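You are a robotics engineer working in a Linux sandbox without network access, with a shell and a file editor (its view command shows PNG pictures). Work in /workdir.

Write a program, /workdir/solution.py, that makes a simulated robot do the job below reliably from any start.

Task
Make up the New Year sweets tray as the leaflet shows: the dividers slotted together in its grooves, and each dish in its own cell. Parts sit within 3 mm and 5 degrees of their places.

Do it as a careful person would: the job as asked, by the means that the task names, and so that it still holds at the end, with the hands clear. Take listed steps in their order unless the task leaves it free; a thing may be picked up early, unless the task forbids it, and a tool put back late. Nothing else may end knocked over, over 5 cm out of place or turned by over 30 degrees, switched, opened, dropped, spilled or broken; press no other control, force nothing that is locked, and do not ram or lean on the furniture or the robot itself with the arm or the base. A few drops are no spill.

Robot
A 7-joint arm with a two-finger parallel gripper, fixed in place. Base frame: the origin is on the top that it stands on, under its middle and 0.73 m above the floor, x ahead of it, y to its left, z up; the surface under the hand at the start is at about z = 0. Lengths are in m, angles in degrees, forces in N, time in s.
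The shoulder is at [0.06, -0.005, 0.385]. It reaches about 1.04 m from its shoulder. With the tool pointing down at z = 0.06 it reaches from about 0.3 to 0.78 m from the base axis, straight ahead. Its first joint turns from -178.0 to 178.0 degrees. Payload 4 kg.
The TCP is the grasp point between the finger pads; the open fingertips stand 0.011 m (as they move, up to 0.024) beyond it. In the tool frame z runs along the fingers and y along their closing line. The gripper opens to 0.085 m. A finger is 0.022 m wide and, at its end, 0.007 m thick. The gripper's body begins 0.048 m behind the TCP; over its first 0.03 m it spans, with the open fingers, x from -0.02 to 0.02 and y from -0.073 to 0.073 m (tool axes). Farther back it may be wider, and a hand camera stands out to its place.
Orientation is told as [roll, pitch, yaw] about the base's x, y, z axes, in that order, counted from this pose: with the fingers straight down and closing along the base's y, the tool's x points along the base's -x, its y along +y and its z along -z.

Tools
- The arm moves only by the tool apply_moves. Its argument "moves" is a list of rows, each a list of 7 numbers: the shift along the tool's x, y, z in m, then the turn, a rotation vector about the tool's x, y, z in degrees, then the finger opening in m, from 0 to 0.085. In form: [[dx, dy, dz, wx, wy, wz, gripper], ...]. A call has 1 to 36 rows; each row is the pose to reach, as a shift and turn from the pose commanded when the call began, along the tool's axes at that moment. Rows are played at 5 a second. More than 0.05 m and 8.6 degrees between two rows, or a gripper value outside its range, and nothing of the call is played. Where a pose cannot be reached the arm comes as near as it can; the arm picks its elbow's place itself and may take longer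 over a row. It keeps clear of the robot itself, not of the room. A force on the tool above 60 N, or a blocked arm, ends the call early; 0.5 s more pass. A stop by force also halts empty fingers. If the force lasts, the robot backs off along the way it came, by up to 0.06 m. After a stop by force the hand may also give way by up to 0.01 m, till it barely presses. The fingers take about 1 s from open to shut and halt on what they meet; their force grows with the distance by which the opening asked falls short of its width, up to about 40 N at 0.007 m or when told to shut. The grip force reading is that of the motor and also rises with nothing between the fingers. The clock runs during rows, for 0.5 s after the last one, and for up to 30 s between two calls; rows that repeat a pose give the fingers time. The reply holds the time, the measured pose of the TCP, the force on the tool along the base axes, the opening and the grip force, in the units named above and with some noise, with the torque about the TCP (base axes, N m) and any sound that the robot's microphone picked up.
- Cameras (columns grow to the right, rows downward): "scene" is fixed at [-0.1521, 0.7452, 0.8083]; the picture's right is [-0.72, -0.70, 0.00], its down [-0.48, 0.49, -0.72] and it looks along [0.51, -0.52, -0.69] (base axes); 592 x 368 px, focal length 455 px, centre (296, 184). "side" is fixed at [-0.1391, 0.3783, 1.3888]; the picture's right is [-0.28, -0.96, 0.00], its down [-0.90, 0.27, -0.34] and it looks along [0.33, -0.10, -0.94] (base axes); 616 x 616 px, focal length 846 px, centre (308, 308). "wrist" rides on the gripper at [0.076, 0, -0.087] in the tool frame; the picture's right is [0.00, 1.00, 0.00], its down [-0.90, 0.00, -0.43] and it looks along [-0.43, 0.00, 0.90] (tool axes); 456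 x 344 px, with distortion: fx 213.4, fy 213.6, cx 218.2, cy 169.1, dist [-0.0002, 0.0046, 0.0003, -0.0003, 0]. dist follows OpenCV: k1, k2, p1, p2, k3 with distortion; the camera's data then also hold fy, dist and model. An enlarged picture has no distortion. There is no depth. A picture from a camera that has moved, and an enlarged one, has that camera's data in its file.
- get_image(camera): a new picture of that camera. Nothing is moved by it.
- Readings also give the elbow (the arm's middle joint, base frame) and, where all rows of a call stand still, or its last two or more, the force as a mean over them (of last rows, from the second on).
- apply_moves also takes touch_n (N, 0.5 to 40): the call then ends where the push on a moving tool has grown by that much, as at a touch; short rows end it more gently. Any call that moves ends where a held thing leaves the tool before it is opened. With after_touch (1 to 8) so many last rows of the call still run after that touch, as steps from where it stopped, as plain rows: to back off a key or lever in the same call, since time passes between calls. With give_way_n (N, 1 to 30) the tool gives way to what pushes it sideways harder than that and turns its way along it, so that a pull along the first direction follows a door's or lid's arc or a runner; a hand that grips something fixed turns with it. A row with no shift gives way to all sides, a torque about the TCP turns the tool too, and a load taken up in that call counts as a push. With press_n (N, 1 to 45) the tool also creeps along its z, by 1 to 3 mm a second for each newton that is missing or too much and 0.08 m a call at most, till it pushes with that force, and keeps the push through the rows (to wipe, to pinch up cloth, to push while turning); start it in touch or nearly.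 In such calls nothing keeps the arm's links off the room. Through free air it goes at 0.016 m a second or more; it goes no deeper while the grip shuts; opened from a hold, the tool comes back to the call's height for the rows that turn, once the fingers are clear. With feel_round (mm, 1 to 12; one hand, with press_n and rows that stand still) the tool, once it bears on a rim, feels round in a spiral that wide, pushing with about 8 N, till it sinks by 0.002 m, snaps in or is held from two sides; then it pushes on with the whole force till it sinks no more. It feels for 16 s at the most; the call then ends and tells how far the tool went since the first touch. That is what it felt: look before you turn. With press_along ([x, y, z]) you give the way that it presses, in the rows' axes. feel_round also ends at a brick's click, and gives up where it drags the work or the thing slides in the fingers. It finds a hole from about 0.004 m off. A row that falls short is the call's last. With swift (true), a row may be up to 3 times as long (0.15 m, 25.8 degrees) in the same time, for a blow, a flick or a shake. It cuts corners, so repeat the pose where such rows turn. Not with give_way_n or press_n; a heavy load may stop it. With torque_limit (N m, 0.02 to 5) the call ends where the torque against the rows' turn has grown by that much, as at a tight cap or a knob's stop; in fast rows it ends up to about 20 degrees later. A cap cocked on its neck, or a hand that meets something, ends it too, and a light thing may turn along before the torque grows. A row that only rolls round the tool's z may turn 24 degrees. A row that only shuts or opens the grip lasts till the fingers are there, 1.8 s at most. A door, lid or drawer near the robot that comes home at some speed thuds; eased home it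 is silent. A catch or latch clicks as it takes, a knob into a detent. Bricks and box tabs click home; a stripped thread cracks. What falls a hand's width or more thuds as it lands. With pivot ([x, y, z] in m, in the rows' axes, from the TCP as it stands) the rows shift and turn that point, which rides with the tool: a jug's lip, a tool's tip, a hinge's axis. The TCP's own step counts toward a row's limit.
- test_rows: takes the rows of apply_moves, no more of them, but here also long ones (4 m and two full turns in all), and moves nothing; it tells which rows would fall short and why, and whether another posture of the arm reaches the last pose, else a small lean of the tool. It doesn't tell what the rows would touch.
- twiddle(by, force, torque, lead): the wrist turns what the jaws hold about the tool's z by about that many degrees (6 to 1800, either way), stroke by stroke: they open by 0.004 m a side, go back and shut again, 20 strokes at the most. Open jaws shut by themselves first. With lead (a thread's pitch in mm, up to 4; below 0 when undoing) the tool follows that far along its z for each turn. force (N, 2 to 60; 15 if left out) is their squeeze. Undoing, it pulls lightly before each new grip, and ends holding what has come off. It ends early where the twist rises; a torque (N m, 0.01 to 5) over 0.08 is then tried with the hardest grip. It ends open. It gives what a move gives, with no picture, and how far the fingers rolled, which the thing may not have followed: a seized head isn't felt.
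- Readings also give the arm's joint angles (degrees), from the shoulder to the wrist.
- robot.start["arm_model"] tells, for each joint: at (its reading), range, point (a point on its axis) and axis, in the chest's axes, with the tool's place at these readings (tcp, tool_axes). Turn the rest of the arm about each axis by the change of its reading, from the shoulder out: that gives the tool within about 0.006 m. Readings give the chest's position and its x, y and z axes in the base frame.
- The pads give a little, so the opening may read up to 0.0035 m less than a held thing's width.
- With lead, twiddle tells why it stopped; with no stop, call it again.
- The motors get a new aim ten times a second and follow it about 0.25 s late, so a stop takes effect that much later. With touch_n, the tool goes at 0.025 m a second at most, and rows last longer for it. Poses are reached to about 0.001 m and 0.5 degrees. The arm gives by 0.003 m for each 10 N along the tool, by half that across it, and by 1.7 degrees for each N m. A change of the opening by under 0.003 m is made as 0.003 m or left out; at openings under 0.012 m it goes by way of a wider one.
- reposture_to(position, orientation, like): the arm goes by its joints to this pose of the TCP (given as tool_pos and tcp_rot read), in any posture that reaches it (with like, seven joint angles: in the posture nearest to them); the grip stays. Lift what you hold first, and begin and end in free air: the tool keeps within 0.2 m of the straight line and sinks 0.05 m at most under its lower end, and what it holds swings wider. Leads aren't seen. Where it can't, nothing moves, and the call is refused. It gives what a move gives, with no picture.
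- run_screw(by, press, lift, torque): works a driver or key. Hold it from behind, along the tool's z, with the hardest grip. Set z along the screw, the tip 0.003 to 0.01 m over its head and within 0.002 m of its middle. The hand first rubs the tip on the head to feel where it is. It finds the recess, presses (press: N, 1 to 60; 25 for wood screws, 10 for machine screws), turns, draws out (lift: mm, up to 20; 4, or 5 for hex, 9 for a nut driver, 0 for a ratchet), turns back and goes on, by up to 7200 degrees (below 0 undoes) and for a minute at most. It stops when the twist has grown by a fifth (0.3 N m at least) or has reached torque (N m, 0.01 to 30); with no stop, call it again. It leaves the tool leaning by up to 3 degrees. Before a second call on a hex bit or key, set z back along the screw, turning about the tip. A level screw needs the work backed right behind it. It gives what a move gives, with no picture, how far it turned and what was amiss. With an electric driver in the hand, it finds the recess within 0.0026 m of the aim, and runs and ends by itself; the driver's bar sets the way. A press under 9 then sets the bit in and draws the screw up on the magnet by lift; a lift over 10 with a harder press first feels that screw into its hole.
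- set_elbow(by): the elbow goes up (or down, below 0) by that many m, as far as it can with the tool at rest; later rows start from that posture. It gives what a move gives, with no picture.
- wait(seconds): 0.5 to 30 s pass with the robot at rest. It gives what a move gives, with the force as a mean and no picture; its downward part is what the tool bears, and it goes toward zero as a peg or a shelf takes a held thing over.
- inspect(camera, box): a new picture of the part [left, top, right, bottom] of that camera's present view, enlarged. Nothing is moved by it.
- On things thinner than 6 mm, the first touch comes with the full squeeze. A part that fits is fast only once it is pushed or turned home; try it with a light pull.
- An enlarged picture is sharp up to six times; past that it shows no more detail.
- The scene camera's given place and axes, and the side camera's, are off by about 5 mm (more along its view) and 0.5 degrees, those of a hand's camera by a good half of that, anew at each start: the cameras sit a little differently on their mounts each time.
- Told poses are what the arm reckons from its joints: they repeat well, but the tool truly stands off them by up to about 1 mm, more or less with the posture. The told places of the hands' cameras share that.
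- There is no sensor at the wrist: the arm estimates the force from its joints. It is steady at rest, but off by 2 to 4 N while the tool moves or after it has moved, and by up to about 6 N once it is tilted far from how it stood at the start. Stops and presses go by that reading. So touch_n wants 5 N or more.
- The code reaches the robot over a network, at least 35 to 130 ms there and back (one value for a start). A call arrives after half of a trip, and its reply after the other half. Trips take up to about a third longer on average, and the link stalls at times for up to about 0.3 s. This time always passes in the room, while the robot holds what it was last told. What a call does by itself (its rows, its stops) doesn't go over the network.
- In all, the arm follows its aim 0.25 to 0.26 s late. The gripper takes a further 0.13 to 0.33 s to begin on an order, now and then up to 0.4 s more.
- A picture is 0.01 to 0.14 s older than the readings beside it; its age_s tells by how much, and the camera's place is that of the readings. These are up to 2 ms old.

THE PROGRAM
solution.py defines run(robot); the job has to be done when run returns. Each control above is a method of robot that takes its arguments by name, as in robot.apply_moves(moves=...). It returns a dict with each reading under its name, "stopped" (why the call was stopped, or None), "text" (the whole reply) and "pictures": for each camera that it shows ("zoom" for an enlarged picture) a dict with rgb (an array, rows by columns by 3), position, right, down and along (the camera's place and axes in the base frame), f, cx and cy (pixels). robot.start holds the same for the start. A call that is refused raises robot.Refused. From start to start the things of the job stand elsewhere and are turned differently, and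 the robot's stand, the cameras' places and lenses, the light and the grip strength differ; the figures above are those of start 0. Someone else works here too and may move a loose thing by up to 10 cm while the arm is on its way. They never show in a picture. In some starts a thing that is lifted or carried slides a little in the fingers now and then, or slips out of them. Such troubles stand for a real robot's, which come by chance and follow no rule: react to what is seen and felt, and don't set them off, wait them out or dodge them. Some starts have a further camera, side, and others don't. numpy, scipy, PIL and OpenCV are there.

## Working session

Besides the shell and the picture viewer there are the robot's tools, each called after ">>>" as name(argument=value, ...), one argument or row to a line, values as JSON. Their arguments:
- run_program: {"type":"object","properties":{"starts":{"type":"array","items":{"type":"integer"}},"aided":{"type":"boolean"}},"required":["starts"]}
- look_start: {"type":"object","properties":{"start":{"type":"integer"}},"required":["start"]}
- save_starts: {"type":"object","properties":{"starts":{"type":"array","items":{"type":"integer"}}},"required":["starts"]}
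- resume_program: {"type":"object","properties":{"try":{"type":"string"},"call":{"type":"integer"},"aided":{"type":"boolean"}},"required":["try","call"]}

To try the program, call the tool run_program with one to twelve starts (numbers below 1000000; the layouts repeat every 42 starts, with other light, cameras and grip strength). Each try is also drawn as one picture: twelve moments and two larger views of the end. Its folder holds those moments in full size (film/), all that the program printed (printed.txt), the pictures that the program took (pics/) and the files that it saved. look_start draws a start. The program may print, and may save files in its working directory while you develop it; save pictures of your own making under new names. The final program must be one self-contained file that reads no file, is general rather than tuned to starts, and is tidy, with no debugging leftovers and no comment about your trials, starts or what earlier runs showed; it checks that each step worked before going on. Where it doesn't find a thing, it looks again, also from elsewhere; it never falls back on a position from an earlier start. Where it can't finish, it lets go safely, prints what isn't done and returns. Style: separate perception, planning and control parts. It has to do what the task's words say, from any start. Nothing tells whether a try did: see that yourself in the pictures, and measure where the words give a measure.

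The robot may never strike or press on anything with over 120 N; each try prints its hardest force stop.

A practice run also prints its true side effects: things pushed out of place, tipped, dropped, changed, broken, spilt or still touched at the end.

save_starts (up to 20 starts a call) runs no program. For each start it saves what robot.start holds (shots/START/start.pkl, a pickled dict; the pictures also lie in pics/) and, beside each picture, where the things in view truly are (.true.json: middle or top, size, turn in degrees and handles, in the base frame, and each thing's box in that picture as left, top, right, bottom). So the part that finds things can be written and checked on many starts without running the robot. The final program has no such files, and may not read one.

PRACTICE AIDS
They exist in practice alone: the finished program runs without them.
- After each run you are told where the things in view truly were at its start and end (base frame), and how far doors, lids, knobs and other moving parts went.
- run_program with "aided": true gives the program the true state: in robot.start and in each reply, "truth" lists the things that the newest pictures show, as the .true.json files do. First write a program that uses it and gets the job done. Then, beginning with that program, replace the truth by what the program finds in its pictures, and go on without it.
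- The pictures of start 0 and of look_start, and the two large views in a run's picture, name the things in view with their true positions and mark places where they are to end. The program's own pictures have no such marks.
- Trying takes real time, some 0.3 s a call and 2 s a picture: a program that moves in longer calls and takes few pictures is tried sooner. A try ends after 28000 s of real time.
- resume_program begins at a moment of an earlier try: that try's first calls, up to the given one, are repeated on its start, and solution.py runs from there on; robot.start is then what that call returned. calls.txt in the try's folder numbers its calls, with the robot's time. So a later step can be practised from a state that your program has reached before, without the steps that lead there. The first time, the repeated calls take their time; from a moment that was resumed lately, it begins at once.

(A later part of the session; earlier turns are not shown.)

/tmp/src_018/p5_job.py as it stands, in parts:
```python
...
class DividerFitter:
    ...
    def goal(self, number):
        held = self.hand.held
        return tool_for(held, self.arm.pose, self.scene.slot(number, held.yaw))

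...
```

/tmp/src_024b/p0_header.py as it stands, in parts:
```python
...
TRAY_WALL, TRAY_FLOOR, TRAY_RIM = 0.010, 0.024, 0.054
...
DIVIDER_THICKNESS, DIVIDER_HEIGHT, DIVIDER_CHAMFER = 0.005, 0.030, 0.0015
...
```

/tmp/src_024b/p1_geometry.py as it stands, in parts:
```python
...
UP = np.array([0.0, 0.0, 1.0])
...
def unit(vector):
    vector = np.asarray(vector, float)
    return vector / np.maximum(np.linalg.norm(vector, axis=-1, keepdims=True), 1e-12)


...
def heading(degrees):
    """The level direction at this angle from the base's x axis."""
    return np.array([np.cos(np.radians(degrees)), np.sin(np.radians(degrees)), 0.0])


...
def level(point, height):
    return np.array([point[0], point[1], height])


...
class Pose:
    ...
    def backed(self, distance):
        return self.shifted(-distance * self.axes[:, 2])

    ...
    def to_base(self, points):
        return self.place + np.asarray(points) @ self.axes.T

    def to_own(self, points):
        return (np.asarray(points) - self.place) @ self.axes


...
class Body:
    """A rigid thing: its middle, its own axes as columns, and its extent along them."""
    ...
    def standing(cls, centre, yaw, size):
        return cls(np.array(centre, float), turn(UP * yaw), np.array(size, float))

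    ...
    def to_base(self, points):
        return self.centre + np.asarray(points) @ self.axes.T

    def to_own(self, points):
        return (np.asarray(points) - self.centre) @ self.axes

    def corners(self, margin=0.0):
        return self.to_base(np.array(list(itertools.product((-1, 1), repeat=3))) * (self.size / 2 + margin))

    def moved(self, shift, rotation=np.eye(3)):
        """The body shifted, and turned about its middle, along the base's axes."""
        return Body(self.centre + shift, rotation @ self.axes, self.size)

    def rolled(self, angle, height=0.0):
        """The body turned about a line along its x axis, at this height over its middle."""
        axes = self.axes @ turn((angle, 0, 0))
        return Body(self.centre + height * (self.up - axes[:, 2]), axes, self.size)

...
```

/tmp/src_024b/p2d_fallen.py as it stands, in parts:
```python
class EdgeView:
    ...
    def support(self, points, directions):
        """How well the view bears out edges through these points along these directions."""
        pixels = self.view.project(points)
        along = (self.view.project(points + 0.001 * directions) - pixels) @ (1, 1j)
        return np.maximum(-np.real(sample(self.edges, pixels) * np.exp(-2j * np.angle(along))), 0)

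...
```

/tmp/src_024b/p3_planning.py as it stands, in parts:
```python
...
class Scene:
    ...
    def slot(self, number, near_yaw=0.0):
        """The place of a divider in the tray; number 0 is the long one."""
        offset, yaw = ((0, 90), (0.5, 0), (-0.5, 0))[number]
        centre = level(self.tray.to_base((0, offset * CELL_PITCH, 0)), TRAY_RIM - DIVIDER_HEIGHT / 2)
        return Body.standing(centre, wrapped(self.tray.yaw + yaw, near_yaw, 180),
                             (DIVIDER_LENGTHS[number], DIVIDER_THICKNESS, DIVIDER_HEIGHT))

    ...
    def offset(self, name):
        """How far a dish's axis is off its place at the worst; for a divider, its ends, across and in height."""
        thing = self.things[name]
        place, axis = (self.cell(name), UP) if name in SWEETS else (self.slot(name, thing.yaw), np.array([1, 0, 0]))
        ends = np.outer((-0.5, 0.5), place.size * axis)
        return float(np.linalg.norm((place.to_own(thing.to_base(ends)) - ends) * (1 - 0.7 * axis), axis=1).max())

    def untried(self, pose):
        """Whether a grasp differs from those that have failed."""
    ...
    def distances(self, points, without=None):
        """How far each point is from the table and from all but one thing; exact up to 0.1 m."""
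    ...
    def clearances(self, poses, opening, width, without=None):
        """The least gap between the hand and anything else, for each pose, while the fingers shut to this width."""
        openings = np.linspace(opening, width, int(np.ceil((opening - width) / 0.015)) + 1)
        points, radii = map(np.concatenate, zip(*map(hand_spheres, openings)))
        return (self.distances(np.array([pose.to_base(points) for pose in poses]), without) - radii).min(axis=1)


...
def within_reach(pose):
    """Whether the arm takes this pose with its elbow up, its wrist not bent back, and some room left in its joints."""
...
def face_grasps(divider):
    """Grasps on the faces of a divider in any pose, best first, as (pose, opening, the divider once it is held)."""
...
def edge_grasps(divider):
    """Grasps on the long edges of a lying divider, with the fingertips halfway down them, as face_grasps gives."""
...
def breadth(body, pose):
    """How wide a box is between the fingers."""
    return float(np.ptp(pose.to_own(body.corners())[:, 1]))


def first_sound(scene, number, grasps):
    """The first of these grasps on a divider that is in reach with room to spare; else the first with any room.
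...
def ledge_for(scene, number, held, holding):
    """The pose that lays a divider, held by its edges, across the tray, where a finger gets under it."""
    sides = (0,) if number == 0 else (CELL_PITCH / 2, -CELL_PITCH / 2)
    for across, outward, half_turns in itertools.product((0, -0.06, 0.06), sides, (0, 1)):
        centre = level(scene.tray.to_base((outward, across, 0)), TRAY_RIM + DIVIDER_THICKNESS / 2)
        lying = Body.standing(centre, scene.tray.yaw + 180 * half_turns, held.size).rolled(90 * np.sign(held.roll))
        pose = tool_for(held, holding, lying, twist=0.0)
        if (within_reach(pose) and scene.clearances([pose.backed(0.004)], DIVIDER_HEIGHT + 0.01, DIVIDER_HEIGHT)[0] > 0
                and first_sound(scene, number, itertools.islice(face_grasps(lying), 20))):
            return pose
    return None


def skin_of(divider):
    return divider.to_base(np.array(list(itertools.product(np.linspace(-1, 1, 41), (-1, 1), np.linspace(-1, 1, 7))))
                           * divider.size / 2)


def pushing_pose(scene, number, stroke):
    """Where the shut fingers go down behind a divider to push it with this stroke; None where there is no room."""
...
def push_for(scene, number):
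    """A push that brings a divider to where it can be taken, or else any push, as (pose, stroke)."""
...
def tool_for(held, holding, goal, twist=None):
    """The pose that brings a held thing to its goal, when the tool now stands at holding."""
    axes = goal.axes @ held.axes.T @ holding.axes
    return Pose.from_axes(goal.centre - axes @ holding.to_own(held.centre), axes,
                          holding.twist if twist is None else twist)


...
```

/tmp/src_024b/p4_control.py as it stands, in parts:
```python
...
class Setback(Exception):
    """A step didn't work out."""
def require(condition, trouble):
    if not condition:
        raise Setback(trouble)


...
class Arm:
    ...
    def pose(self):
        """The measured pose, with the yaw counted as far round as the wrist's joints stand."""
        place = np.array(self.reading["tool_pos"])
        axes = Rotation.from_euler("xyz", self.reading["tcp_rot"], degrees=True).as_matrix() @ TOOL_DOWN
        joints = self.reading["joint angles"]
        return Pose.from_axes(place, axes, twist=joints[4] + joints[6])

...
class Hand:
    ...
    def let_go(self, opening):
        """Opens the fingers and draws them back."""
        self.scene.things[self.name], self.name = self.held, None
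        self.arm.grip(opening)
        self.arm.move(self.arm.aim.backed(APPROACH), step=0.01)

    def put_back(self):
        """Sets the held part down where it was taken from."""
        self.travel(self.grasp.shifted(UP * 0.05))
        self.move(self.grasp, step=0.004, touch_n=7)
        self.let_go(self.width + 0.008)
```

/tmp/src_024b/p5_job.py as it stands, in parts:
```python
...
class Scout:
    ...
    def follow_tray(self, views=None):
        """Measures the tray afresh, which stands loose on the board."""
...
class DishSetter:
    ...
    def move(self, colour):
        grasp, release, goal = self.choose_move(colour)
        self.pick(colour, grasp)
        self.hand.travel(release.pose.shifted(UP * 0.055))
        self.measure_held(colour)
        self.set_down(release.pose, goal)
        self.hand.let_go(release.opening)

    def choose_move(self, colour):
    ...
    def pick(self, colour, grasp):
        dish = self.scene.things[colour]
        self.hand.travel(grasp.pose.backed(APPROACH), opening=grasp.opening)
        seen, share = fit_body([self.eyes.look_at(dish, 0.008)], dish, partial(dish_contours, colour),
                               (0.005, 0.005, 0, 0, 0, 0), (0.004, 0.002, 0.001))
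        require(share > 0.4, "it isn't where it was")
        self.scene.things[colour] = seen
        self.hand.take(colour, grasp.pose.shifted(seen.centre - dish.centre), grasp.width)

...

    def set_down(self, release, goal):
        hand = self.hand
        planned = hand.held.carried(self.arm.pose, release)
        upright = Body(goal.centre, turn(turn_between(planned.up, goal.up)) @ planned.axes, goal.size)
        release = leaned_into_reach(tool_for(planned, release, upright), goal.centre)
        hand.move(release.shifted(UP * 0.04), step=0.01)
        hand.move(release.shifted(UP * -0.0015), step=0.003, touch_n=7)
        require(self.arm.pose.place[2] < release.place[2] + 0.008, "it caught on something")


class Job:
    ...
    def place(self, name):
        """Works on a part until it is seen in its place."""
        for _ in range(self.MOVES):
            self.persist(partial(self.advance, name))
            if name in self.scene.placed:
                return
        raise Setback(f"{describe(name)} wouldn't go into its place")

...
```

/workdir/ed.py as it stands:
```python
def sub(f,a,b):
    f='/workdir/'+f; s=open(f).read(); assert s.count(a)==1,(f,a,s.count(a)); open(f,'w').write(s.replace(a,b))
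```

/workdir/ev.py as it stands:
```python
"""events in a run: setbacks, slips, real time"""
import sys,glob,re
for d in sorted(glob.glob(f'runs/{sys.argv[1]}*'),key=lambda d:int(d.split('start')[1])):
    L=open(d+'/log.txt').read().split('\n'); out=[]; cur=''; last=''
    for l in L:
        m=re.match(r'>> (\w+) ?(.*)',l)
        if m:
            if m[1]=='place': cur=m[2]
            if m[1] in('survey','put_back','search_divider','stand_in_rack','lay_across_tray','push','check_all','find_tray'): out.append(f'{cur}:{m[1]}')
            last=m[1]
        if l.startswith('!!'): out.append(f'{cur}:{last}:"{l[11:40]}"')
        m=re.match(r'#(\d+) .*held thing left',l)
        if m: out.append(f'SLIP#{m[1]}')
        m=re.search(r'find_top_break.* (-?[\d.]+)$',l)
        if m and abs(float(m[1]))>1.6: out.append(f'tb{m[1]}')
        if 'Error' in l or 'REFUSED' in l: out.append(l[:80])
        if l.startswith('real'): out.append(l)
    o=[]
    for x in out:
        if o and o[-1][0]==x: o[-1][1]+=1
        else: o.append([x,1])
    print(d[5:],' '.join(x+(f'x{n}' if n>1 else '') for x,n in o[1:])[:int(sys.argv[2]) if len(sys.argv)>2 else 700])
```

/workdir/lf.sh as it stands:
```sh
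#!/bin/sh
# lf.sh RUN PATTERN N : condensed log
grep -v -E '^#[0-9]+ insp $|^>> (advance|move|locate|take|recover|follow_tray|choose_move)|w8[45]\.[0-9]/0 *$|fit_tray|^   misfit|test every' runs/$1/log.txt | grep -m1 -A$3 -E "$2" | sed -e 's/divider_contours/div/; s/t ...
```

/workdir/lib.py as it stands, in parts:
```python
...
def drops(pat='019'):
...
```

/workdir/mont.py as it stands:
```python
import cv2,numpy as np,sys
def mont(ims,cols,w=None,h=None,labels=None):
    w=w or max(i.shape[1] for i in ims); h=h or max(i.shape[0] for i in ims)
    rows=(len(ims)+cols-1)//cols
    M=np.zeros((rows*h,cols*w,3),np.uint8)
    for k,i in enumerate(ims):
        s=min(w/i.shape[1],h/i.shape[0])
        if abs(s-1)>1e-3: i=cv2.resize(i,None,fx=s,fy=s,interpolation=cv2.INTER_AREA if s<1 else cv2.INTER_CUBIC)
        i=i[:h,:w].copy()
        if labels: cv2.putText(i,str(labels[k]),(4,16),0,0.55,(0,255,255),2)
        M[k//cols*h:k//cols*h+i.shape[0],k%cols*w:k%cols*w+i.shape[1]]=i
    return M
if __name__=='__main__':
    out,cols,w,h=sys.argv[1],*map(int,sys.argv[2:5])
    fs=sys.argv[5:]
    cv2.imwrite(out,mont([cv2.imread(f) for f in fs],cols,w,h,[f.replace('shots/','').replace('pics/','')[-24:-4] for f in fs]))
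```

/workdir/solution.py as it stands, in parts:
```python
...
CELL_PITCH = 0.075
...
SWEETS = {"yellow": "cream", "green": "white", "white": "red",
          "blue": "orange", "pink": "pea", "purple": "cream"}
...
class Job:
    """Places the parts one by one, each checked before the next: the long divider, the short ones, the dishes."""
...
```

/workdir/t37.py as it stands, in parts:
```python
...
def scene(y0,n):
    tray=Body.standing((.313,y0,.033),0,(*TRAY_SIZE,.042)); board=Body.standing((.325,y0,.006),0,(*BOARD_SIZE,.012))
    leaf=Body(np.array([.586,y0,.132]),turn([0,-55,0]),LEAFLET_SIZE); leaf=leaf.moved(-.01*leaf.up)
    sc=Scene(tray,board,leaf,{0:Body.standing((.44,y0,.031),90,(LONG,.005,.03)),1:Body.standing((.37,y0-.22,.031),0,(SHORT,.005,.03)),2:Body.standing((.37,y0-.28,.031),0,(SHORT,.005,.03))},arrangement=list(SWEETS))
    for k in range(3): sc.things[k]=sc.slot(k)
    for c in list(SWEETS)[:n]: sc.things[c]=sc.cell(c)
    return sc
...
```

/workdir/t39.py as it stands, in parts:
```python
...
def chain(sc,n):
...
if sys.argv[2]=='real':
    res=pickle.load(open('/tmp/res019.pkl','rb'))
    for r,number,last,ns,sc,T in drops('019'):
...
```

```bash
cd /workdir && for s in 17 21 15; do ./lf.sh 023_start$s '>> check_all' 24 | grep -v insp; echo; done; python3 ev.py 023 400
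```

```text
>> check_all
   fit fit_divider div share 0.85 d[-0.2 0.2 -1.6] [313.4 245.9 36.9] y-90.14 t0.1@90 
   fit fit_divider div share 0.82 d[-1.4 -0.1 1.5] [312.6 281.3 39.2] y-0.04 t0.2@41 
   fit fit_divider div share 0.89 d[-0.5 0.2 0.3] [312.7 206.9 39.1] y-0.22 t0.3@0 
   spot pink [276.8 243.4 46.0] y0.00 t0.0@0 

>> check_all
   fit fit_divider div share 0.86 d[0.4 0.5 -1.4] [313.4 343.3 37.1] y-90.06 t0.2@64 
   fit fit_divider div share 0.85 d[0.3 0.0 -0.7] [314.3 382.8 39.2] y-0.04 t0.1@-62 
   fit fit_divider div share 0.93 d[-2.3 0.1 -0.2] [312.1 307.8 39.2] y-0.05 t0.3@0 
   spot blue [275.4 421.0 46.0] y0.00 t0.0@0 

>> check_all
   fit fit_divider div share 0.90 d[-0.6 0.5 0.6] [313.1 293.1 38.6] y-90.15 t0.1@90 
   fit fit_divider div share 0.79 d[1.0 -0.1 0.2] [312.7 331.7 39.4] y-0.07 t0.2@24 
   fit fit_divider div share 0.93 d[-0.7 -0.0 -0.0] [311.5 257.5 39.1] y-0.10 t0.3@-44 
   spot yellow [351.7 369.6 46.0] y0.00 t0.0@0 

023_start14 :survey SLIP#185 white:take:"it slipped out of the fingers" white:choose_move:"there is no way to take it"x5 real 627 cpu 43
023_start15 :survey purple:check_all real 766 cpu 29
023_start16 :survey purple:check_all real 775 cpu 30
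023_start17 :survey purple:check_all 0:check_all real 782 cpu 33
023_start18 :survey SLIP#304 purple:take:"it slipped out of the fingers" purple:pick:"it isn't where it was" purple:locate:"the way was blocked" purple:check_all real 1028 cpu 41
023_start19 :survey purple:check_all real 767 cpu 29
023_start20 :survey purple:check_all real 804 cpu 30
023_start21 :survey SLIP#206 blue:set_down:"it slipped out of the fingers" SLIP#221 blue:take:"it slipped out of the fingers" purple:check_all 0:stand_in_rack 0:take:"the fingers met something on " 0:check_all real 929 cpu 37
023_start22 :survey purple:pick:"it isn't where it was" purple:survey purple:check_all real 865 cpu 32
023_start25 :survey purple:check_all real 844 cpu 32
```

```bash
cd /workdir && cat ed.py && python3 - <<'E'
from ed import sub
sub('src/p3_planning.py','''        ends = np.outer((-0.5, 0.5), place.size * axis)
        return float(np.linalg.norm((place.to_own(thing.to_base(ends)) - ends) * (1 - 0.7 * axis), axis=1).max())
''','''        ends = np.outer((-0.5, 0.5), place.size * axis)
        off = np.maximum(place.to_own(thing.to_base(ends)) - ends, (-np.inf, -np.inf, 0))  # none is under the floor
        return float(np.linalg.norm(off * (1 - 0.7 * axis), axis=1).max())
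''')
sub('src/p5_job.py','''        self.set_down(release.pose, goal)
        self.hand.let_go(release.opening)
''','''        if self.set_down(release.pose, goal):
            self.hand.let_go(release.opening)
        else:
            self.hand.put_back()
            self.scout.follow_tray()
''')
sub('src/p5_job.py','''    def set_down(self, release, goal):
        hand = self.hand
''','''    def set_down(self, release, goal):
        """Lowers the dish to its goal. Tells whether it got there without catching on something."""
        hand = self.hand
''')
sub('src/p5_job.py','''        require(self.arm.pose.place[2] < release.place[2] + 0.008, "it caught on something")
''','''        return self.arm.pose.place[2] < release.place[2] + 0.008
''')
sub('src/p5_job.py','''        require(share > 0.4, "it isn't where it was")
        self.scene.things[colour] = seen
''','''        if share < 0.4:
            del self.scene.things[colour]
            self.scene.missed.append(grasp.pose)
            raise Setback("it isn't where it was")
        self.scene.things[colour] = seen
''')
E
./build.sh; cat lib.py | head -80; time python3 t39.py 0 real
```

```text
def sub(f,a,b):
    f='/workdir/'+f; s=open(f).read(); assert s.count(a)==1,(f,a,s.count(a)); open(f,'w').write(s.replace(a,b))
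2156 solution.py
import glob,pickle,time,sys
exec(''.join(open(f).read() for f in sorted(glob.glob('/workdir/src/p*.py'))))
from mont import mont
import tr
np.set_printoptions(precision=2,suppress=True,linewidth=200)
def hand_of(place,rot,w): return (Pose.from_axes(np.array(place),Rotation.from_euler('xyz',rot,degrees=True).as_matrix()@TOOL_DOWN),w)
def draw(view,items,scale=1):
    im=np.ascontiguousarray(view.rgb[...,::-1].astype(np.uint8)); im[view.hidden]=im[view.hidden]//2+np.uint8([60,0,0])
    if scale!=1: im=cv2.resize(im,None,fx=scale,fy=scale,interpolation=cv2.INTER_CUBIC)
    for pts,col in items:
        for q in pts: cv2.circle(im,tuple(int(v) for v in (q+.5)*scale),1,col,-1)
    return im
class Run:
    def __init__(s,name):
        s.name=name; s.dir=(glob.glob(f'/workdir/runs/{name}')+sorted(glob.glob(f'/workdir/runs/{name}*')))[0]; d=pickle.load(open(s.dir+'/calls.pkl','rb')); s.calls=d['calls']; s.cal=Calibration(*d['cal']) if d['cal'] else Calibration()
        def un(x):
            if isinstance(x,tuple) and x and isinstance(x[0],str) and x[0]=='Body': return Body(*x[1:])
            if isinstance(x,dict): return {k:un(v) for k,v in x.items()}
            if isinstance(x,list): return [un(v) for v in x]
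            return x
        s.fits=un(d['fits'])
    def view(s,n):
        o=s.calls[n][2]; p=dict(o['pictures']['zoom']); p['rgb']=cv2.imdecode(p['rgb'],1); h=o['hand']
        pose=Pose(*h[:3]); st=s.calls[0][2]; v=View(p,camera_of(st['pictures']['wrist']).carried(hand_of(st['tool_pos'],st['tcp_rot'],0)[0],pose) if int(s.dir.split('runs/')[1][:3])>20 else camera_of(p),s.cal,(pose,h[3])); v.call=n; return v
    def truth(s,n): return s.calls[n][2].get('truth') or []
def overlay(v,body,contours,span=.001,scale=2):
    it=[]
    for c in contours(body,v):
        if len(c.points): it+=[(v.project(body.to_base(c.points)),(255,0,0)),(Outline(v,body,c,span).edges,(0,255,0))]
    return draw(v,it,scale)
def drops(pat='019'):
    for d in sorted(glob.glob(f'/workdir/runs/{pat}_*'),key=lambda d:(d.split('_')[0],int(d.split('start')[1]))):
        r=Run(d.split('/')[-1])
        for f in r.fits:
            if f[0]=='drop':
                _,number,mode,last,ns,tray,board,leaflet,berths,things=f
                if leaflet.size[2]<.015: leaflet=Body(leaflet.centre-.01*leaflet.up,leaflet.axes,LEAFLET_SIZE)
                sc=Scene(tray,board,leaflet,berths,things)
                T=[t for n in ns for t in r.truth(n) if 'divider' in t['name'] and abs(t['size'][0]-last.size[0])<.01]
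                yield r,number,last,ns,sc,T
0 0.145 [-14.  28.  44.] y-90 r90 p-9 F(st-111 t54 o63) 0s
1 0.145 [  52. -224.   32.] y-180 r-0 p-1 std 0s
2 0.145 [  3. -86.  54.] y179 r0 p-12 F(st-6 t3 o19) 0s
0 0.246 [65.  1. 57.] y-91 r90 p1 E(st0 t1 o42) 1s
1 0.246 [  55. -225.   40.] y-180 r0 p-1 std 0s
2 0.246 [  27. -137.   13.] y179 r90 p-0 STUCK 4s
0 0.296 [97. -0. 21.] y-90 r121 p-1 P[ -0. -87.] P[ -0. -27.] E(st53 t1 o42)NOLEDGE 6s
1 0.296 [  58. -211.   28.] y-179 r90 p-0 E(st0 t0 o42) 1s
2 0.296 [  0. -41.  69.] y-179 r0 p-0 std 0s
1 0.247 [  7. -54.  54.] y180 r-0 p-13 F(st-23 t13 o19) 0s
0 0.247 [121.  -2.  41.] y-91 r-0 p-0 std 0s
2 0.247 [  49. -240.   40.] y180 r-0 p-0 std 0s
0 0.344 [ 3. -6. 55.] y-88 r-0 p8 F(st-0 t8 o19) 0s
1 0.344 [-14.  37.  45.] y162 r90 p12 E(st-0 t12 o42) 0s
2 0.344 [  64. -288.   41.] y-180 r-0 p-0 std 0s
1 0.244 [ 10. -82.  43.] y-177 r90 p-12 F(st-35 t51 o72) 0s
0 0.244 [113.   0.  28.] y90 r-90 p-0 E(st107 t9 o37) 1s
2 0.244 [  41. -200.   42.] y-180 r-0 p-0 std 0s
0 0.246 [167.  -2.  22.] y-90 r90 p-0 E(st-0 t9 o37) 1s
1 0.246 [  38. -130.   28.] y-180 r0 p-0 F(st-57 t0 o19) 0s
2 0.246 [  26. -158.   28.] y-180 r0 p-0 std 0s
0 0.295 [56. -0. 70.] y91 r0 p-0 std 0s
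1 0.295 [ 43. -90.  51.] y94 r90 p-19 F(st-46 t52 o77) 0s
2 0.295 [  6. -45.  46.] y-180 r-90 p-15 E(st-0 t15 o42) 0s
real	0m16.672s
user	0m16.442s
sys	0m0.171s
```

```bash
cd /workdir && python3 - <<'E'
from ed import sub
sub('src/p5_job.py','''            self.hand.put_back()
            self.scout.follow_tray()

    def choose_move''','''            self.hand.put_back()
            self.scene.missed.append(release.pose)
            self.scout.follow_tray()

    def choose_move''')
E
cat > t40.py <<'E'
from lib import *
res=pickle.load(open('/tmp/res019.pkl','rb'))
for r,number,last,ns,sc,T in drops('019'):
    d=Body(*res[r.name,number]); rel=((d.centre-level(sc.tray.centre,0))*1e3).round()
    if tuple(rel) not in ((27,-137,13),(97,0,21)): continue
    print(r.name,number,rel,T, {k:(v.centre*1e3).round() for k,v in sc.things.items()},{k:(v.centre*1e3).round() for k,v in sc.berths.items()})
    if number: sc.things[0]=sc.slot(0)
    c=d.corners(); sunk=sc.support(c[:,:2]).min()-c[:,2].min(); print('sunk',sunk); d=d.moved(UP*max(sunk,0))
    sc.things[number]=d
    print('edge',first_sound(sc,number,edge_grasps(d)),'push',push_for(sc,number))
    skin=skin_of(d); snug=min(sc.distances(skin,without=number).min(),0)-.002
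    for dist,a in itertools.product((.02,.04,.06),(90,-90,0,180)):
        shift=dist*heading(d.yaw+a); m=sc.distances(skin+np.linspace(0,1,9)[:,None,None]*shift,without=number).min()
        if m<snug: continue
        p=pushing_pose(sc,number,shift+.007*unit(shift)); pushed=d.moved(.8*shift)
        print(dist,shift.round(3),p and (p.place*1e3).round(),bool(first_sound(sc,number,itertools.chain(edge_grasps(pushed),face_grasps(pushed)))))
E
python3 t40.py
```

```text
019_start1 2 [  27. -137.   13.] [{'yaw': 0.0, 'tilt': 0, 'name': 'short divider', 'centre': [0.371, 0.02, 0.041], 'size': [0.152, 0.005, 0.03], 'foot_top_z': [0.026, 0.056]}, {'yaw': 0.0, 'tilt': 90, 'name': 'short divider', 'centre': [0.34, 0.108, 0.015], 'size': [0.152, 0.005, 0.03], 'foot_top_z': [0.012, 0.017]}, {'yaw': 0.0, 'tilt': 0, 'name': 'short divider', 'centre': [0.371, 0.02, 0.041], 'size': [0.152, 0.005, 0.03], 'foot_top_z': [0.026, 0.056]}, {'yaw': 0.0, 'tilt': 90, 'name': 'short divider', 'centre': [0.34, 0.108, 0.015], 'size': [0.152, 0.005, 0.03], 'foot_top_z': [0.012, 0.017]}, {'yaw': 0.0, 'tilt': 0, 'name': 'short divider', 'centre': [0.371, 0.02, 0.041], 'size': [0.152, 0.005, 0.03], 'foot_top_z': [0.026, 0.056]}, {'yaw': 0.0, 'tilt': 90, 'name': 'short divider', 'centre': [0.34, 0.108, 0.015], 'size': [0.152, 0.005, 0.03], 'foot_top_z': [0.012, 0.017]}, {'yaw': 0.0, 'tilt': 0, 'name': 'short divider', 'centre': [0.371, 0.02, 0.041], 'size': [0.152, 0.005, 0.03], 'foot_top_z': [0.026, 0.056]}, {'yaw': 0.0, 'tilt': 90, 'name': 'short divider', 'centre': [0.34, 0.108, 0.015], 'size': [0.152, 0.005, 0.03], 'foot_top_z': [0.012, 0.017]}] {'yellow': array([314., 661.,  34.]), 'white': array([340., 442.,  34.]), 'green': array([347., -93.,  34.]), 'pink': array([430., 438.,  35.]), 'purple':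 array([339., 532.,  32.]), 'blue': array([430., 653.,  34.])} {0: array([441., 245.,  31.]), 1: array([372.,  25.,  31.]), 2: array([372., -35.,  31.])}
sunk 0.0015986214041677858
edge (<lib.Pose object at 0x7f2eae549b00>, 0.041999999999999996, Body(centre=array([0.34, 0.11, 0.01]), axes=array([[-1.  , -0.  ,  0.01],
       [ 0.01,  0.  ,  1.  ],
       [-0.  ,  1.  ,  0.  ]]), size=array([0.15, 0.01, 0.03]))) push (<lib.Pose object at 0x7f2eae2080c0>, array([ 0.03, -0.  ,  0.  ]))
0.02 [-0.   -0.02  0.  ] None True
0.02 [-0.02  0.    0.  ] [435. 102.  38.] False
0.02 [ 0.02 -0.    0.  ] [250. 100.  39.] True
0.04 [-0.   -0.04  0.  ] None True
0.04 [-0.04  0.    0.  ] [435. 102.  38.] False
0.04 [ 0.04 -0.    0.  ] [250. 100.  39.] True
0.06 [-0.06  0.    0.  ] [435. 102.  38.] False
0.06 [ 0.06 -0.    0.  ] [250. 100.  39.] True
019_start2 0 [97. -0. 21.] [{'yaw': -90.0, 'tilt': 120, 'name': 'long divider', 'centre': [0.41, 0.295, 0.022], 'size': [0.227, 0.005, 0.03], 'foot_top_z': [0.012, 0.031]}, {'yaw': -90.0, 'tilt': 120, 'name': 'long divider', 'centre': [0.41, 0.295, 0.022], 'size': [0.227, 0.005, 0.03], 'foot_top_z': [0.012, 0.031]}, {'yaw': -90.0, 'tilt': 120, 'name': 'long divider', 'centre': [0.41, 0.295, 0.022], 'size': [0.227, 0.005, 0.03], 'foot_top_z': [0.012, 0.031]}, {'yaw': -90.0, 'tilt': 120, 'name': 'long divider', 'centre': [0.41, 0.295, 0.022], 'size': [0.227, 0.005, 0.03], 'foot_top_z': [0.012, 0.031]}] {1: array([370.,  75.,  31.]), 2: array([370.,  15.,  31.]), 'yellow': array([410., 780.,  28.]), 'white': array([338., 491.,  34.]), 'green': array([421., -82.,  28.]), 'pink': array([420., 480.,  36.]), 'purple': array([308., 672.,  35.]), 'blue': array([318., 582.,  33.])} {0: array([439., 296.,  31.]), 1: array([370.,  75.,  31.]), 2: array([370.,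  15.,  31.])}
sunk 0.0023992146505109214
edge None push (<lib.Pose object at 0x7f2eae549b00>, array([-0.  , -0.05,  0.  ]))
0.02 [-0.   -0.02  0.  ] [409. 427.  46.] False
0.02 [0.   0.02 0.  ] [409. 163.  44.] False
0.04 [-0.   -0.04  0.  ] [409. 427.  46.] True
0.04 [0.   0.04 0.  ] [409. 163.  44.] False
0.06 [-0.   -0.06  0.  ] [409. 427.  46.] True
```

```bash
cd /workdir && cat > t40.py <<'E'
from lib import *
res=pickle.load(open('/tmp/res019.pkl','rb'))
for r,number,last,ns,sc,T in drops('019'):
    d=Body(*res[r.name,number]); rel=((d.centre-level(sc.tray.centre,0))*1e3).round()
    if tuple(rel) not in ((97,0,21),): continue
    c=d.corners(); sunk=sc.support(c[:,:2]).min()-c[:,2].min(); print('sunk',sunk); d=d.moved(UP*max(sunk,0))
    for sh in (.03,.04,.06,.08,.1):
      sc.things[number]=d.moved((0,-sh,0))
      f=first_sound(sc,number,face_grasps(sc.things[0]))
      g=first_sound(sc,number,edge_grasps(sc.things[0]))
      print(sh,'face',f and f[0].tilt,'edge',g and (g[0].place,g[0].lean,g[0].yaw,g[1],g[2].roll,breadth(g[2],g[0])))
      if not g: continue
      held,holding=g[2],g[0]; scene=sc; del sc.things[0]
      for across, outward, half_turns in itertools.product((0, -0.06, 0.06), (0,), (0, 1)):
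        centre = level(scene.tray.to_base((outward, across, 0)), TRAY_RIM + DIVIDER_THICKNESS / 2)
        lying = Body.standing(centre, scene.tray.yaw + 180 * half_turns, held.size).rolled(90 * np.sign(held.roll))
        pose = tool_for(held, holding, lying, twist=0.0)
        print('  ',across,half_turns,within_reach(pose),pose.tilt,pose.twist,scene.clearances([pose.backed(0.004)], DIVIDER_HEIGHT + 0.01, DIVIDER_HEIGHT)[0],bool(first_sound(scene, number, itertools.islice(face_grasps(lying), 20))))
E
python3 t40.py
```

```text
sunk 0.0023992146505109214
0.03 face None edge (array([0.41, 0.15, 0.04]), array([10.72, -0.84,  0.  ]), -89.94070087469032, 0.037, 120.84624560642074, 0.028480762113533203)
   0 0 True 31.474948889185523 127.74623345547309 0.013737471090386928 False
   0 1 False 31.474948889185523 -61.636217240661296 0.013737471090386966 True
   -0.06 0 True 31.474948889185523 131.78659012002038 0.013737471090386952 False
   -0.06 1 False 31.474948889185523 -45.17988079341245 0.013737471090386942 True
   0.06 0 True 31.474948889185523 124.24523437190425 0.012583805645716883 False
   0.06 1 False 31.474948889185523 -70.43660815871576 0.01373747109038699 False
0.04 face None edge (array([0.41, 0.15, 0.04]), array([ 0.71, -0.85,  0.  ]), -90.01477667249998, 0.041999999999999996, 120.84624560642074, 0.028480762113533273)
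   0 0 True 30.000000000000025 126.07414986605272 0.012999999999999939 False
   0 1 False 30.000000000000025 -44.34650228336241 0.012999999999999914 True
   -0.06 0 True 30.000000000000025 130.03453288933792 0.012999999999999953 False
   -0.06 1 False 30.000000000000025 -28.54854979905349 0.01299999999999989 True
   0.06 0 True 30.000000000000025 122.70714576900872 0.012999999999999911 False
   0.06 1 False 30.000000000000025 -54.919844915126646 0.012999999999999942 False
0.06 face None edge (array([0.41, 0.15, 0.04]), array([ 0.71, -0.85,  0.  ]), -90.01477667249998, 0.041999999999999996, 120.84624560642074, 0.028480762113533273)
   0 0 True 30.000000000000025 124.67168132571044 -0.0047500000000000936 False
   0 1 False 30.000000000000025 -41.09197165663676 -0.0047500000000000936 True
   -0.06 0 True 30.000000000000025 128.59285840066548 -0.004750000000000081 False
   -0.06 1 False 30.000000000000025 -26.007462606388515 -0.004750000000000119 True
   0.06 0 True 30.000000000000025 121.35869824317194 -0.004750000000000141 False
   0.06 1 False 30.000000000000025 -51.708300258509894 -0.004750000000000068 False
0.08 face None edge (array([0.41, 0.14, 0.04]), array([ 0.71, -0.85,  0.  ]), -90.01477667249998, 0.041999999999999996, 120.84624560642074, 0.028480762113533273)
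   0 0 True 30.000000000000025 123.21616648834316 -0.004900000000000038 False
   0 1 False 30.000000000000025 -38.23636497413736 -0.004900000000000079 True
   -0.06 0 True 30.000000000000025 127.0862294651601 -0.004900000000000013 False
   -0.06 1 False 30.000000000000025 -23.888205648925464 -0.004900000000000104 True
   0.06 0 True 30.000000000000025 119.96713711391965 -0.004900000000000073 False
   0.06 1 False 30.000000000000025 -48.77525517438704 -0.004900000000000054 False
0.1 face None edge (array([0.41, 0.14, 0.04]), array([ 0.71, -0.85,  0.  ]), -90.01477667249998, 0.041999999999999996, 120.84624560642074, 0.028480762113533273)
   0 0 True 30.000000000000025 121.706525110896 0.008249999999999959 False
   0 1 False 30.000000000000025 -35.72243727669755 0.008249999999999997 True
   -0.06 0 True 30.000000000000025 125.51238395076905 0.008249999999999948 False
   -0.06 1 False 30.000000000000025 -22.09838299600358 0.008250000000000021 True
   0.06 0 True 30.000000000000025 118.53208243883535 0.00825 False
   0.06 1 False 30.000000000000025 -46.099485928589615 0.00824999999999997 False
```

```bash
cd /workdir && python3 - <<'E'
from ed import sub
sub('src/p3_planning.py','''    """The pose that lays a divider, held by its edges, across the tray, where a finger gets under it."""
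    sides = (0,) if number == 0 else (CELL_PITCH / 2, -CELL_PITCH / 2)
''','''    """The pose that lays a divider, held by its edges, across the tray; if it can be, so that a finger gets under it."""
    sides, anyhow = (0,) if number == 0 else (CELL_PITCH / 2, -CELL_PITCH / 2), None
''')
sub('src/p3_planning.py','''        if (within_reach(pose) and scene.clearances([pose.backed(0.004)], DIVIDER_HEIGHT + 0.01, DIVIDER_HEIGHT)[0] > 0
                and first_sound(scene, number, itertools.islice(face_grasps(lying), 20))):
            return pose
    return None
''','''        if within_reach(pose) and scene.clearances([pose.backed(0.004)], DIVIDER_HEIGHT + 0.01, DIVIDER_HEIGHT)[0] > 0:
            if first_sound(scene, number, itertools.islice(face_grasps(lying), 20)):
                return pose
            anyhow = anyhow or pose
    return anyhow
''')
sub('src/p3_planning.py','''across the tray; if it can be, so that a finger gets under it."""''','''across the tray, best so that a finger gets under it."""''')
E
cat >> x_slip.py <<'E'
STOP=False
_place=Job.place
def _place2(self,name):
    if STOP and name in SWEETS: raise Setback('stop after dividers')
    return _place(self,name)
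Job.place=_place2
E
cat src/p*.py dev.py x_slip.py > solution.py; echo "SEED=3; KINDS=(False,); SHARE=.9; STOP=True" >> solution.py; python3 -m py_compile solution.py
```

```text
(no output)
```

>>> run_program(
  starts=[0,1,2,3,4,7,9,10],
  aided=true,
)

```text
start 0: the program ran to its end; ended at 537 s after 273 calls; force stops 0; side effects: none; picture: runs/025_start0/film.png
truly, at the start (base frame, m): long divider middle [0.44, 0.145, 0.031], turned -90.0 degrees; short divider middle [0.37, -0.075, 0.031], turned 0.0 degrees; short divider middle [0.37, -0.135, 0.031], turned 0.0 degrees; yellow sweets dish middle [0.399, 0.599, 0.027], turned -175.0 degrees; green sweets dish middle [0.356, -0.19, 0.034], turned -56.0 degrees; white sweets dish middle [0.304, 0.368, 0.034], turned -36.0 degrees; blue sweets dish middle [0.306, 0.463, 0.034], turned 161.0 degrees; pink sweets dish middle [0.435, 0.362, 0.034], turned 143.0 degrees; purple sweets dish middle [0.315, 0.563, 0.034], turned -163.0 degrees; sweets tray leaflet middle [0.594, 0.142, 0.133], turned -90.0 degrees; lacquer sweets tray middle [0.313, 0.145, 0.033], turned -90.0 degrees; sweets board middle [0.325, 0.145, 0.013], turned -90.0 degrees
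truly, at the end (base frame, m): long divider middle [0.313, 0.145, 0.039], turned -90.0 degrees; short divider middle [0.313, 0.182, 0.039], turned 0.0 degrees; short divider middle [0.313, 0.107, 0.039], turned -180.0 degrees; yellow sweets dish middle [0.399, 0.599, 0.027], turned -175.0 degrees; green sweets dish middle [0.356, -0.19, 0.034], turned -55.0 degrees; white sweets dish middle [0.304, 0.368, 0.034], turned -36.0 degrees; blue sweets dish middle [0.306, 0.463, 0.034], turned 161.0 degrees; pink sweets dish middle [0.435, 0.362, 0.034], turned 143.0 degrees; purple sweets dish middle [0.315, 0.563, 0.034], turned -163.0 degrees; lacquer sweets tray middle [0.313, 0.145, 0.033], turned -90.0 degrees; sweets board middle [0.325, 0.145, 0.013], turned -90.0 degrees; sweets tray leaflet middle [0.594, 0.142, 0.133], turned -90.0 degrees
Stopped: stop after dividers. Not done: the yellow dish, the green dish, the white dish, the blue dish, the pink dish, the purple dish.

start 1: the program ran to its end; ended at 628 s after 314 calls; force stops 0; side effects: none; picture: runs/025_start1/film.png
truly, at the start (base frame, m): long divider middle [0.44, 0.245, 0.031], turned -90.0 degrees; short divider middle [0.37, 0.025, 0.031], turned 0.0 degrees; short divider middle [0.37, -0.035, 0.031], turned 0.0 degrees; yellow sweets dish middle [0.314, 0.658, 0.034], turned 40.0 degrees; green sweets dish middle [0.346, -0.093, 0.034], turned -95.0 degrees; white sweets dish middle [0.34, 0.44, 0.034], turned -90.0 degrees; blue sweets dish middle [0.429, 0.65, 0.034], turned -167.0 degrees; pink sweets dish middle [0.43, 0.44, 0.034], turned -90.0 degrees; purple sweets dish middle [0.34, 0.53, 0.034], turned -90.0 degrees; sweets tray leaflet middle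 [0.591, 0.254, 0.133], turned -90.0 degrees
truly, at the end (base frame, m): long divider middle [0.307, 0.244, 0.039], turned 93.0 degrees; short divider middle [0.305, 0.282, 0.039], turned 2.0 degrees; short divider middle [0.309, 0.207, 0.039], turned -177.0 degrees; yellow sweets dish middle [0.314, 0.658, 0.034], turned 40.0 degrees; green sweets dish middle [0.346, -0.093, 0.034], turned -95.0 degrees; white sweets dish middle [0.34, 0.44, 0.034], turned -90.0 degrees; blue sweets dish middle [0.429, 0.65, 0.034], turned -167.0 degrees; pink sweets dish middle [0.43, 0.44, 0.034], turned -90.0 degrees; purple sweets dish middle [0.34, 0.53, 0.034], turned -90.0 degrees; lacquer sweets tray middle [0.307, 0.244, 0.033], turned -87.0 degrees; sweets board middle [0.325, 0.245, 0.013], turned -90.0 degrees; sweets tray leaflet middle [0.651, 0.265, 0.133], turned -87.0 degrees
truly, parts that move: herb spinner crank turns from 0 (shut) to 360 (open) degrees: -0 at the start, -0 to -0 on the way, -0 at the end
Stopped: stop after dividers. Not done: the yellow dish, the green dish, the white dish, the blue dish, the pink dish, the purple dish.

start 2: the program ran to its end; ended at 506 s after 270 calls; force stops 0; side effects: none; picture: runs/025_start2/film.png
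truly, at the start (base frame, m): long divider middle [0.44, 0.295, 0.031], turned -90.0 degrees; short divider middle [0.37, 0.075, 0.031], turned 0.0 degrees; short divider middle [0.37, 0.015, 0.031], turned 0.0 degrees; yellow sweets dish middle [0.411, 0.78, 0.027], turned -1.0 degrees; green sweets dish middle [0.421, -0.075, 0.034], turned -156.0 degrees; white sweets dish middle [0.34, 0.49, 0.034], turned -90.0 degrees; blue sweets dish middle [0.321, 0.581, 0.034], turned -68.0 degrees; pink sweets dish middle [0.42, 0.482, 0.034], turned -155.0 degrees; purple sweets dish middle [0.311, 0.67, 0.034], turned 57.0 degrees; sweets tray leaflet middle [0.59, 0.295, 0.133], turned -90.0 degrees; lacquer sweets tray middle [0.313, 0.295, 0.033], turned -90.0 degrees; sweets board middle [0.325, 0.295, 0.013], turned -90.0 degrees
truly, at the end (base frame, m): long divider middle [0.313, 0.295, 0.039], turned -90.0 degrees; short divider middle [0.313, 0.333, 0.039], turned 0.0 degrees; short divider middle [0.313, 0.257, 0.039], turned -180.0 degrees; yellow sweets dish middle [0.411, 0.78, 0.027], turned -1.0 degrees; green sweets dish middle [0.421, -0.075, 0.034], turned -156.0 degrees; white sweets dish middle [0.34, 0.49, 0.034], turned -90.0 degrees; blue sweets dish middle [0.321, 0.581, 0.034], turned -68.0 degrees; pink sweets dish middle [0.42, 0.482, 0.034], turned -155.0 degrees; purple sweets dish middle [0.311, 0.67, 0.034], turned 57.0 degrees; lacquer sweets tray middle [0.313, 0.295, 0.033], turned -90.0 degrees; sweets board middle [0.325, 0.295, 0.013], turned -90.0 degrees; sweets tray leaflet middle [0.59, 0.295, 0.133], turned -90.0 degrees
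Stopped: stop after dividers. Not done: the yellow dish, the green dish, the white dish, the blue dish, the pink dish, the purple dish.

start 3: the program ran to its end; ended at 301 s after 135 calls; force stops 0; side effects: none; picture: runs/025_start3/film.png
truly, at the start (base frame, m): long divider middle [0.44, 0.245, 0.031], turned -90.0 degrees; short divider middle [0.37, 0.025, 0.031], turned 0.0 degrees; short divider middle [0.37, -0.035, 0.031], turned 0.0 degrees; yellow sweets dish middle [0.43, 0.53, 0.034], turned -90.0 degrees; green sweets dish middle [0.357, -0.095, 0.034], turned -54.0 degrees; white sweets dish middle [0.34, 0.44, 0.034], turned -90.0 degrees; blue sweets dish middle [0.347, 0.65, 0.034], turned 80.0 degrees; pink sweets dish middle [0.416, 0.442, 0.034], turned 93.0 degrees; purple sweets dish middle [0.324, 0.547, 0.034], turned 6.0 degrees; sweets tray leaflet middle [0.593, 0.228, 0.133], turned -90.0 degrees; lacquer sweets tray middle [0.313, 0.245, 0.033], turned -90.0 degrees; sweets board middle [0.325, 0.245, 0.013], turned -90.0 degrees
truly, at the end (base frame, m): long divider middle [0.408, 0.286, 0.022], turned -90.0 degrees; short divider middle [0.37, 0.025, 0.031], turned 0.0 degrees; short divider middle [0.37, -0.035, 0.031], turned 0.0 degrees; yellow sweets dish middle [0.43, 0.53, 0.034], turned -90.0 degrees; green sweets dish middle [0.357, -0.095, 0.034], turned -54.0 degrees; white sweets dish middle [0.34, 0.44, 0.034], turned -90.0 degrees; blue sweets dish middle [0.347, 0.65, 0.034], turned 80.0 degrees; pink sweets dish middle [0.416, 0.442, 0.034], turned 93.0 degrees; purple sweets dish middle [0.324, 0.547, 0.034], turned 6.0 degrees; lacquer sweets tray middle [0.312, 0.245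, 0.033], turned -90.0 degrees; sweets tray leaflet middle [0.593, 0.228, 0.133], turned -90.0 degrees; sweets board middle [0.325, 0.245, 0.013], turned -90.0 degrees
Stopped: there is no room to take it. Not done: the long divider, the left short divider, the right short divider, the yellow dish, the green dish, the white dish, the blue dish, the pink dish, the purple dish.

start 4: the program ran to its end; ended at 705 s after 371 calls; force stops 0; side effects: none; picture: runs/025_start4/film.png
truly, at the start (base frame, m): long divider middle [0.44, 0.245, 0.031], turned -90.0 degrees; short divider middle [0.37, 0.025, 0.031], turned 0.0 degrees; short divider middle [0.37, -0.035, 0.031], turned 0.0 degrees; yellow sweets dish middle [0.43, 0.53, 0.034], turned -90.0 degrees; green sweets dish middle [0.42, -0.181, 0.034], turned -17.0 degrees; white sweets dish middle [0.34, 0.44, 0.034], turned -90.0 degrees; blue sweets dish middle [0.349, 0.729, 0.027], turned 4.0 degrees; pink sweets dish middle [0.43, 0.44, 0.034], turned -90.0 degrees; purple sweets dish middle [0.312, 0.586, 0.034], turned 167.0 degrees; sweets tray leaflet middle [0.59, 0.245, 0.133], turned -90.0 degrees; lacquer sweets tray middle [0.313, 0.245, 0.033], turned -90.0 degrees; sweets board middle [0.325, 0.245, 0.013], turned -90.0 degrees
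truly, at the end (base frame, m): long divider middle [0.313, 0.245, 0.039], turned -90.0 degrees; short divider middle [0.314, 0.283, 0.039], turned 0.0 degrees; short divider middle [0.313, 0.208, 0.039], turned -180.0 degrees; yellow sweets dish middle [0.43, 0.53, 0.034], turned -90.0 degrees; green sweets dish middle [0.42, -0.181, 0.034], turned -17.0 degrees; white sweets dish middle [0.34, 0.44, 0.034], turned -90.0 degrees; blue sweets dish middle [0.349, 0.729, 0.027], turned 4.0 degrees; pink sweets dish middle [0.43, 0.44, 0.034], turned -90.0 degrees; purple sweets dish middle [0.312, 0.586, 0.034], turned 167.0 degrees; lacquer sweets tray middle [0.313, 0.245, 0.033], turned -90.0 degrees; sweets board middle [0.325, 0.245, 0.013], turned -90.0 degrees; sweets tray leaflet middle [0.59, 0.245, 0.133], turned -90.0 degrees
Stopped: stop after dividers. Not done: the yellow dish, the green dish, the white dish, the blue dish, the pink dish, the purple dish.

start 7: the program ran to its end; ended at 576 s after 283 calls; force stops 0; side effects: none; picture: runs/025_start7/film.png
truly, at the start (base frame, m): long divider middle [0.44, 0.195, 0.031], turned -90.0 degrees; short divider middle [0.37, -0.025, 0.031], turned 0.0 degrees; short divider middle [0.37, -0.085, 0.031], turned 0.0 degrees; yellow sweets dish middle [0.422, 0.464, 0.034], turned -104.0 degrees; green sweets dish middle [0.437, -0.161, 0.034], turned -76.0 degrees; white sweets dish middle [0.326, 0.406, 0.034], turned 96.0 degrees; blue sweets dish middle [0.418, 0.617, 0.034], turned 2.0 degrees; pink sweets dish middle [0.43, 0.39, 0.034], turned -90.0 degrees; purple sweets dish middle [0.326, 0.594, 0.034], turned -115.0 degrees; lacquer sweets tray middle [0.313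, 0.195, 0.033], turned -90.0 degrees; sweets board middle [0.325, 0.195, 0.013], turned -90.0 degrees
truly, at the end (base frame, m): long divider middle [0.313, 0.195, 0.039], turned 90.0 degrees; short divider middle [0.313, 0.232, 0.039], turned 0.0 degrees; short divider middle [0.313, 0.157, 0.039], turned 0.0 degrees; yellow sweets dish middle [0.422, 0.464, 0.034], turned -104.0 degrees; green sweets dish middle [0.437, -0.161, 0.034], turned -76.0 degrees; white sweets dish middle [0.326, 0.406, 0.034], turned 96.0 degrees; blue sweets dish middle [0.418, 0.617, 0.034], turned 2.0 degrees; pink sweets dish middle [0.43, 0.39, 0.034], turned -90.0 degrees; purple sweets dish middle [0.326, 0.594, 0.034], turned -115.0 degrees; lacquer sweets tray middle [0.313, 0.195, 0.033], turned -90.0 degrees; sweets board middle [0.325, 0.195, 0.013], turned -90.0 degrees; sweets tray leaflet middle [0.59, 0.195, 0.133], turned -90.0 degrees
truly, parts that move: herb spinner crank turns from 0 (shut) to 360 (open) degrees: -0 at the start, -0 to -0 on the way, -0 at the end
Stopped: stop after dividers. Not done: the yellow dish, the green dish, the white dish, the blue dish, the pink dish, the purple dish.

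start 9: the program ran to its end; ended at 477 s after 251 calls; force stops 0; side effects: none; picture: runs/025_start9/film.png
truly, at the start (base frame, m): long divider middle [0.44, 0.245, 0.031], turned -90.0 degrees; short divider middle [0.37, 0.025, 0.031], turned 0.0 degrees; short divider middle [0.37, -0.035, 0.031], turned 0.0 degrees; yellow sweets dish middle [0.45, 0.624, 0.034], turned -60.0 degrees; green sweets dish middle [0.413, -0.141, 0.034], turned -32.0 degrees; white sweets dish middle [0.306, 0.449, 0.034], turned -95.0 degrees; blue sweets dish middle [0.334, 0.674, 0.034], turned 180.0 degrees; pink sweets dish middle [0.418, 0.429, 0.034], turned -132.0 degrees; purple sweets dish middle [0.34, 0.53, 0.034], turned -90.0 degrees; sweets tray leaflet middle [0.59, 0.245, 0.133], turned -90.0 degrees; lacquer sweets tray middle [0.313, 0.245, 0.033], turned -90.0 degrees; sweets board middle [0.325, 0.245, 0.013], turned -90.0 degrees
truly, at the end (base frame, m): long divider middle [0.313, 0.245, 0.039], turned 90.0 degrees; short divider middle [0.314, 0.282, 0.039], turned 0.0 degrees; short divider middle [0.313, 0.208, 0.039], turned 0.0 degrees; yellow sweets dish middle [0.45, 0.624, 0.034], turned -60.0 degrees; green sweets dish middle [0.413, -0.141, 0.034], turned -32.0 degrees; white sweets dish middle [0.306, 0.449, 0.034], turned -95.0 degrees; blue sweets dish middle [0.334, 0.674, 0.034], turned 180.0 degrees; pink sweets dish middle [0.418, 0.429, 0.034], turned -132.0 degrees; purple sweets dish middle [0.34, 0.53, 0.034], turned -90.0 degrees; lacquer sweets tray middle [0.313, 0.245, 0.033], turned -90.0 degrees; sweets board middle [0.325, 0.245, 0.013], turned -90.0 degrees; sweets tray leaflet middle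 [0.59, 0.245, 0.133], turned -90.0 degrees
Stopped: stop after dividers. Not done: the yellow dish, the green dish, the white dish, the blue dish, the pink dish, the purple dish.

start 10: the program ran to its end; ended at 518 s after 241 calls; force stops 0; side effects: none; picture: runs/025_start10/film.png
truly, at the start (base frame, m): long divider middle [0.44, 0.245, 0.031], turned -90.0 degrees; short divider middle [0.37, 0.025, 0.031], turned 0.0 degrees; short divider middle [0.37, -0.035, 0.031], turned 0.0 degrees; yellow sweets dish middle [0.43, 0.53, 0.034], turned -90.0 degrees; green sweets dish middle [0.44, -0.157, 0.034], turned -174.0 degrees; white sweets dish middle [0.34, 0.44, 0.034], turned -90.0 degrees; blue sweets dish middle [0.361, 0.626, 0.034], turned -82.0 degrees; pink sweets dish middle [0.43, 0.44, 0.034], turned -90.0 degrees; purple sweets dish middle [0.34, 0.53, 0.034], turned -90.0 degrees; lacquer sweets tray middle [0.313, 0.245, 0.033], turned -90.0 degrees; sweets board middle [0.325, 0.245, 0.013], turned -90.0 degrees; sweets tray leaflet middle [0.59, 0.245, 0.133], turned -90.0 degrees
truly, at the end (base frame, m): long divider middle [0.31, 0.244, 0.039], turned -91.0 degrees; short divider middle [0.333, 0.184, 0.057], turned -1.0 degrees; short divider middle [0.37, -0.035, 0.031], turned 0.0 degrees; yellow sweets dish middle [0.43, 0.53, 0.034], turned -90.0 degrees; green sweets dish middle [0.44, -0.157, 0.034], turned -174.0 degrees; white sweets dish middle [0.34, 0.44, 0.034], turned -90.0 degrees; blue sweets dish middle [0.361, 0.626, 0.034], turned -82.0 degrees; pink sweets dish middle [0.43, 0.44, 0.034], turned -90.0 degrees; purple sweets dish middle [0.34, 0.53, 0.034], turned -90.0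 degrees; lacquer sweets tray middle [0.311, 0.244, 0.033], turned -91.0 degrees; sweets board middle [0.325, 0.245, 0.013], turned -90.0 degrees; sweets tray leaflet middle [0.59, 0.245, 0.133], turned -90.0 degrees
truly, parts that move: herb spinner crank turns from 0 (shut) to 360 (open) degrees: -0 at the start, -0 to -0 on the way, -0 at the end
Stopped: the fingers didn't get hold of it. Not done: the left short divider, the right short divider, the yellow dish, the green dish, the white dish, the blue dish, the pink dish, the purple dish.
```

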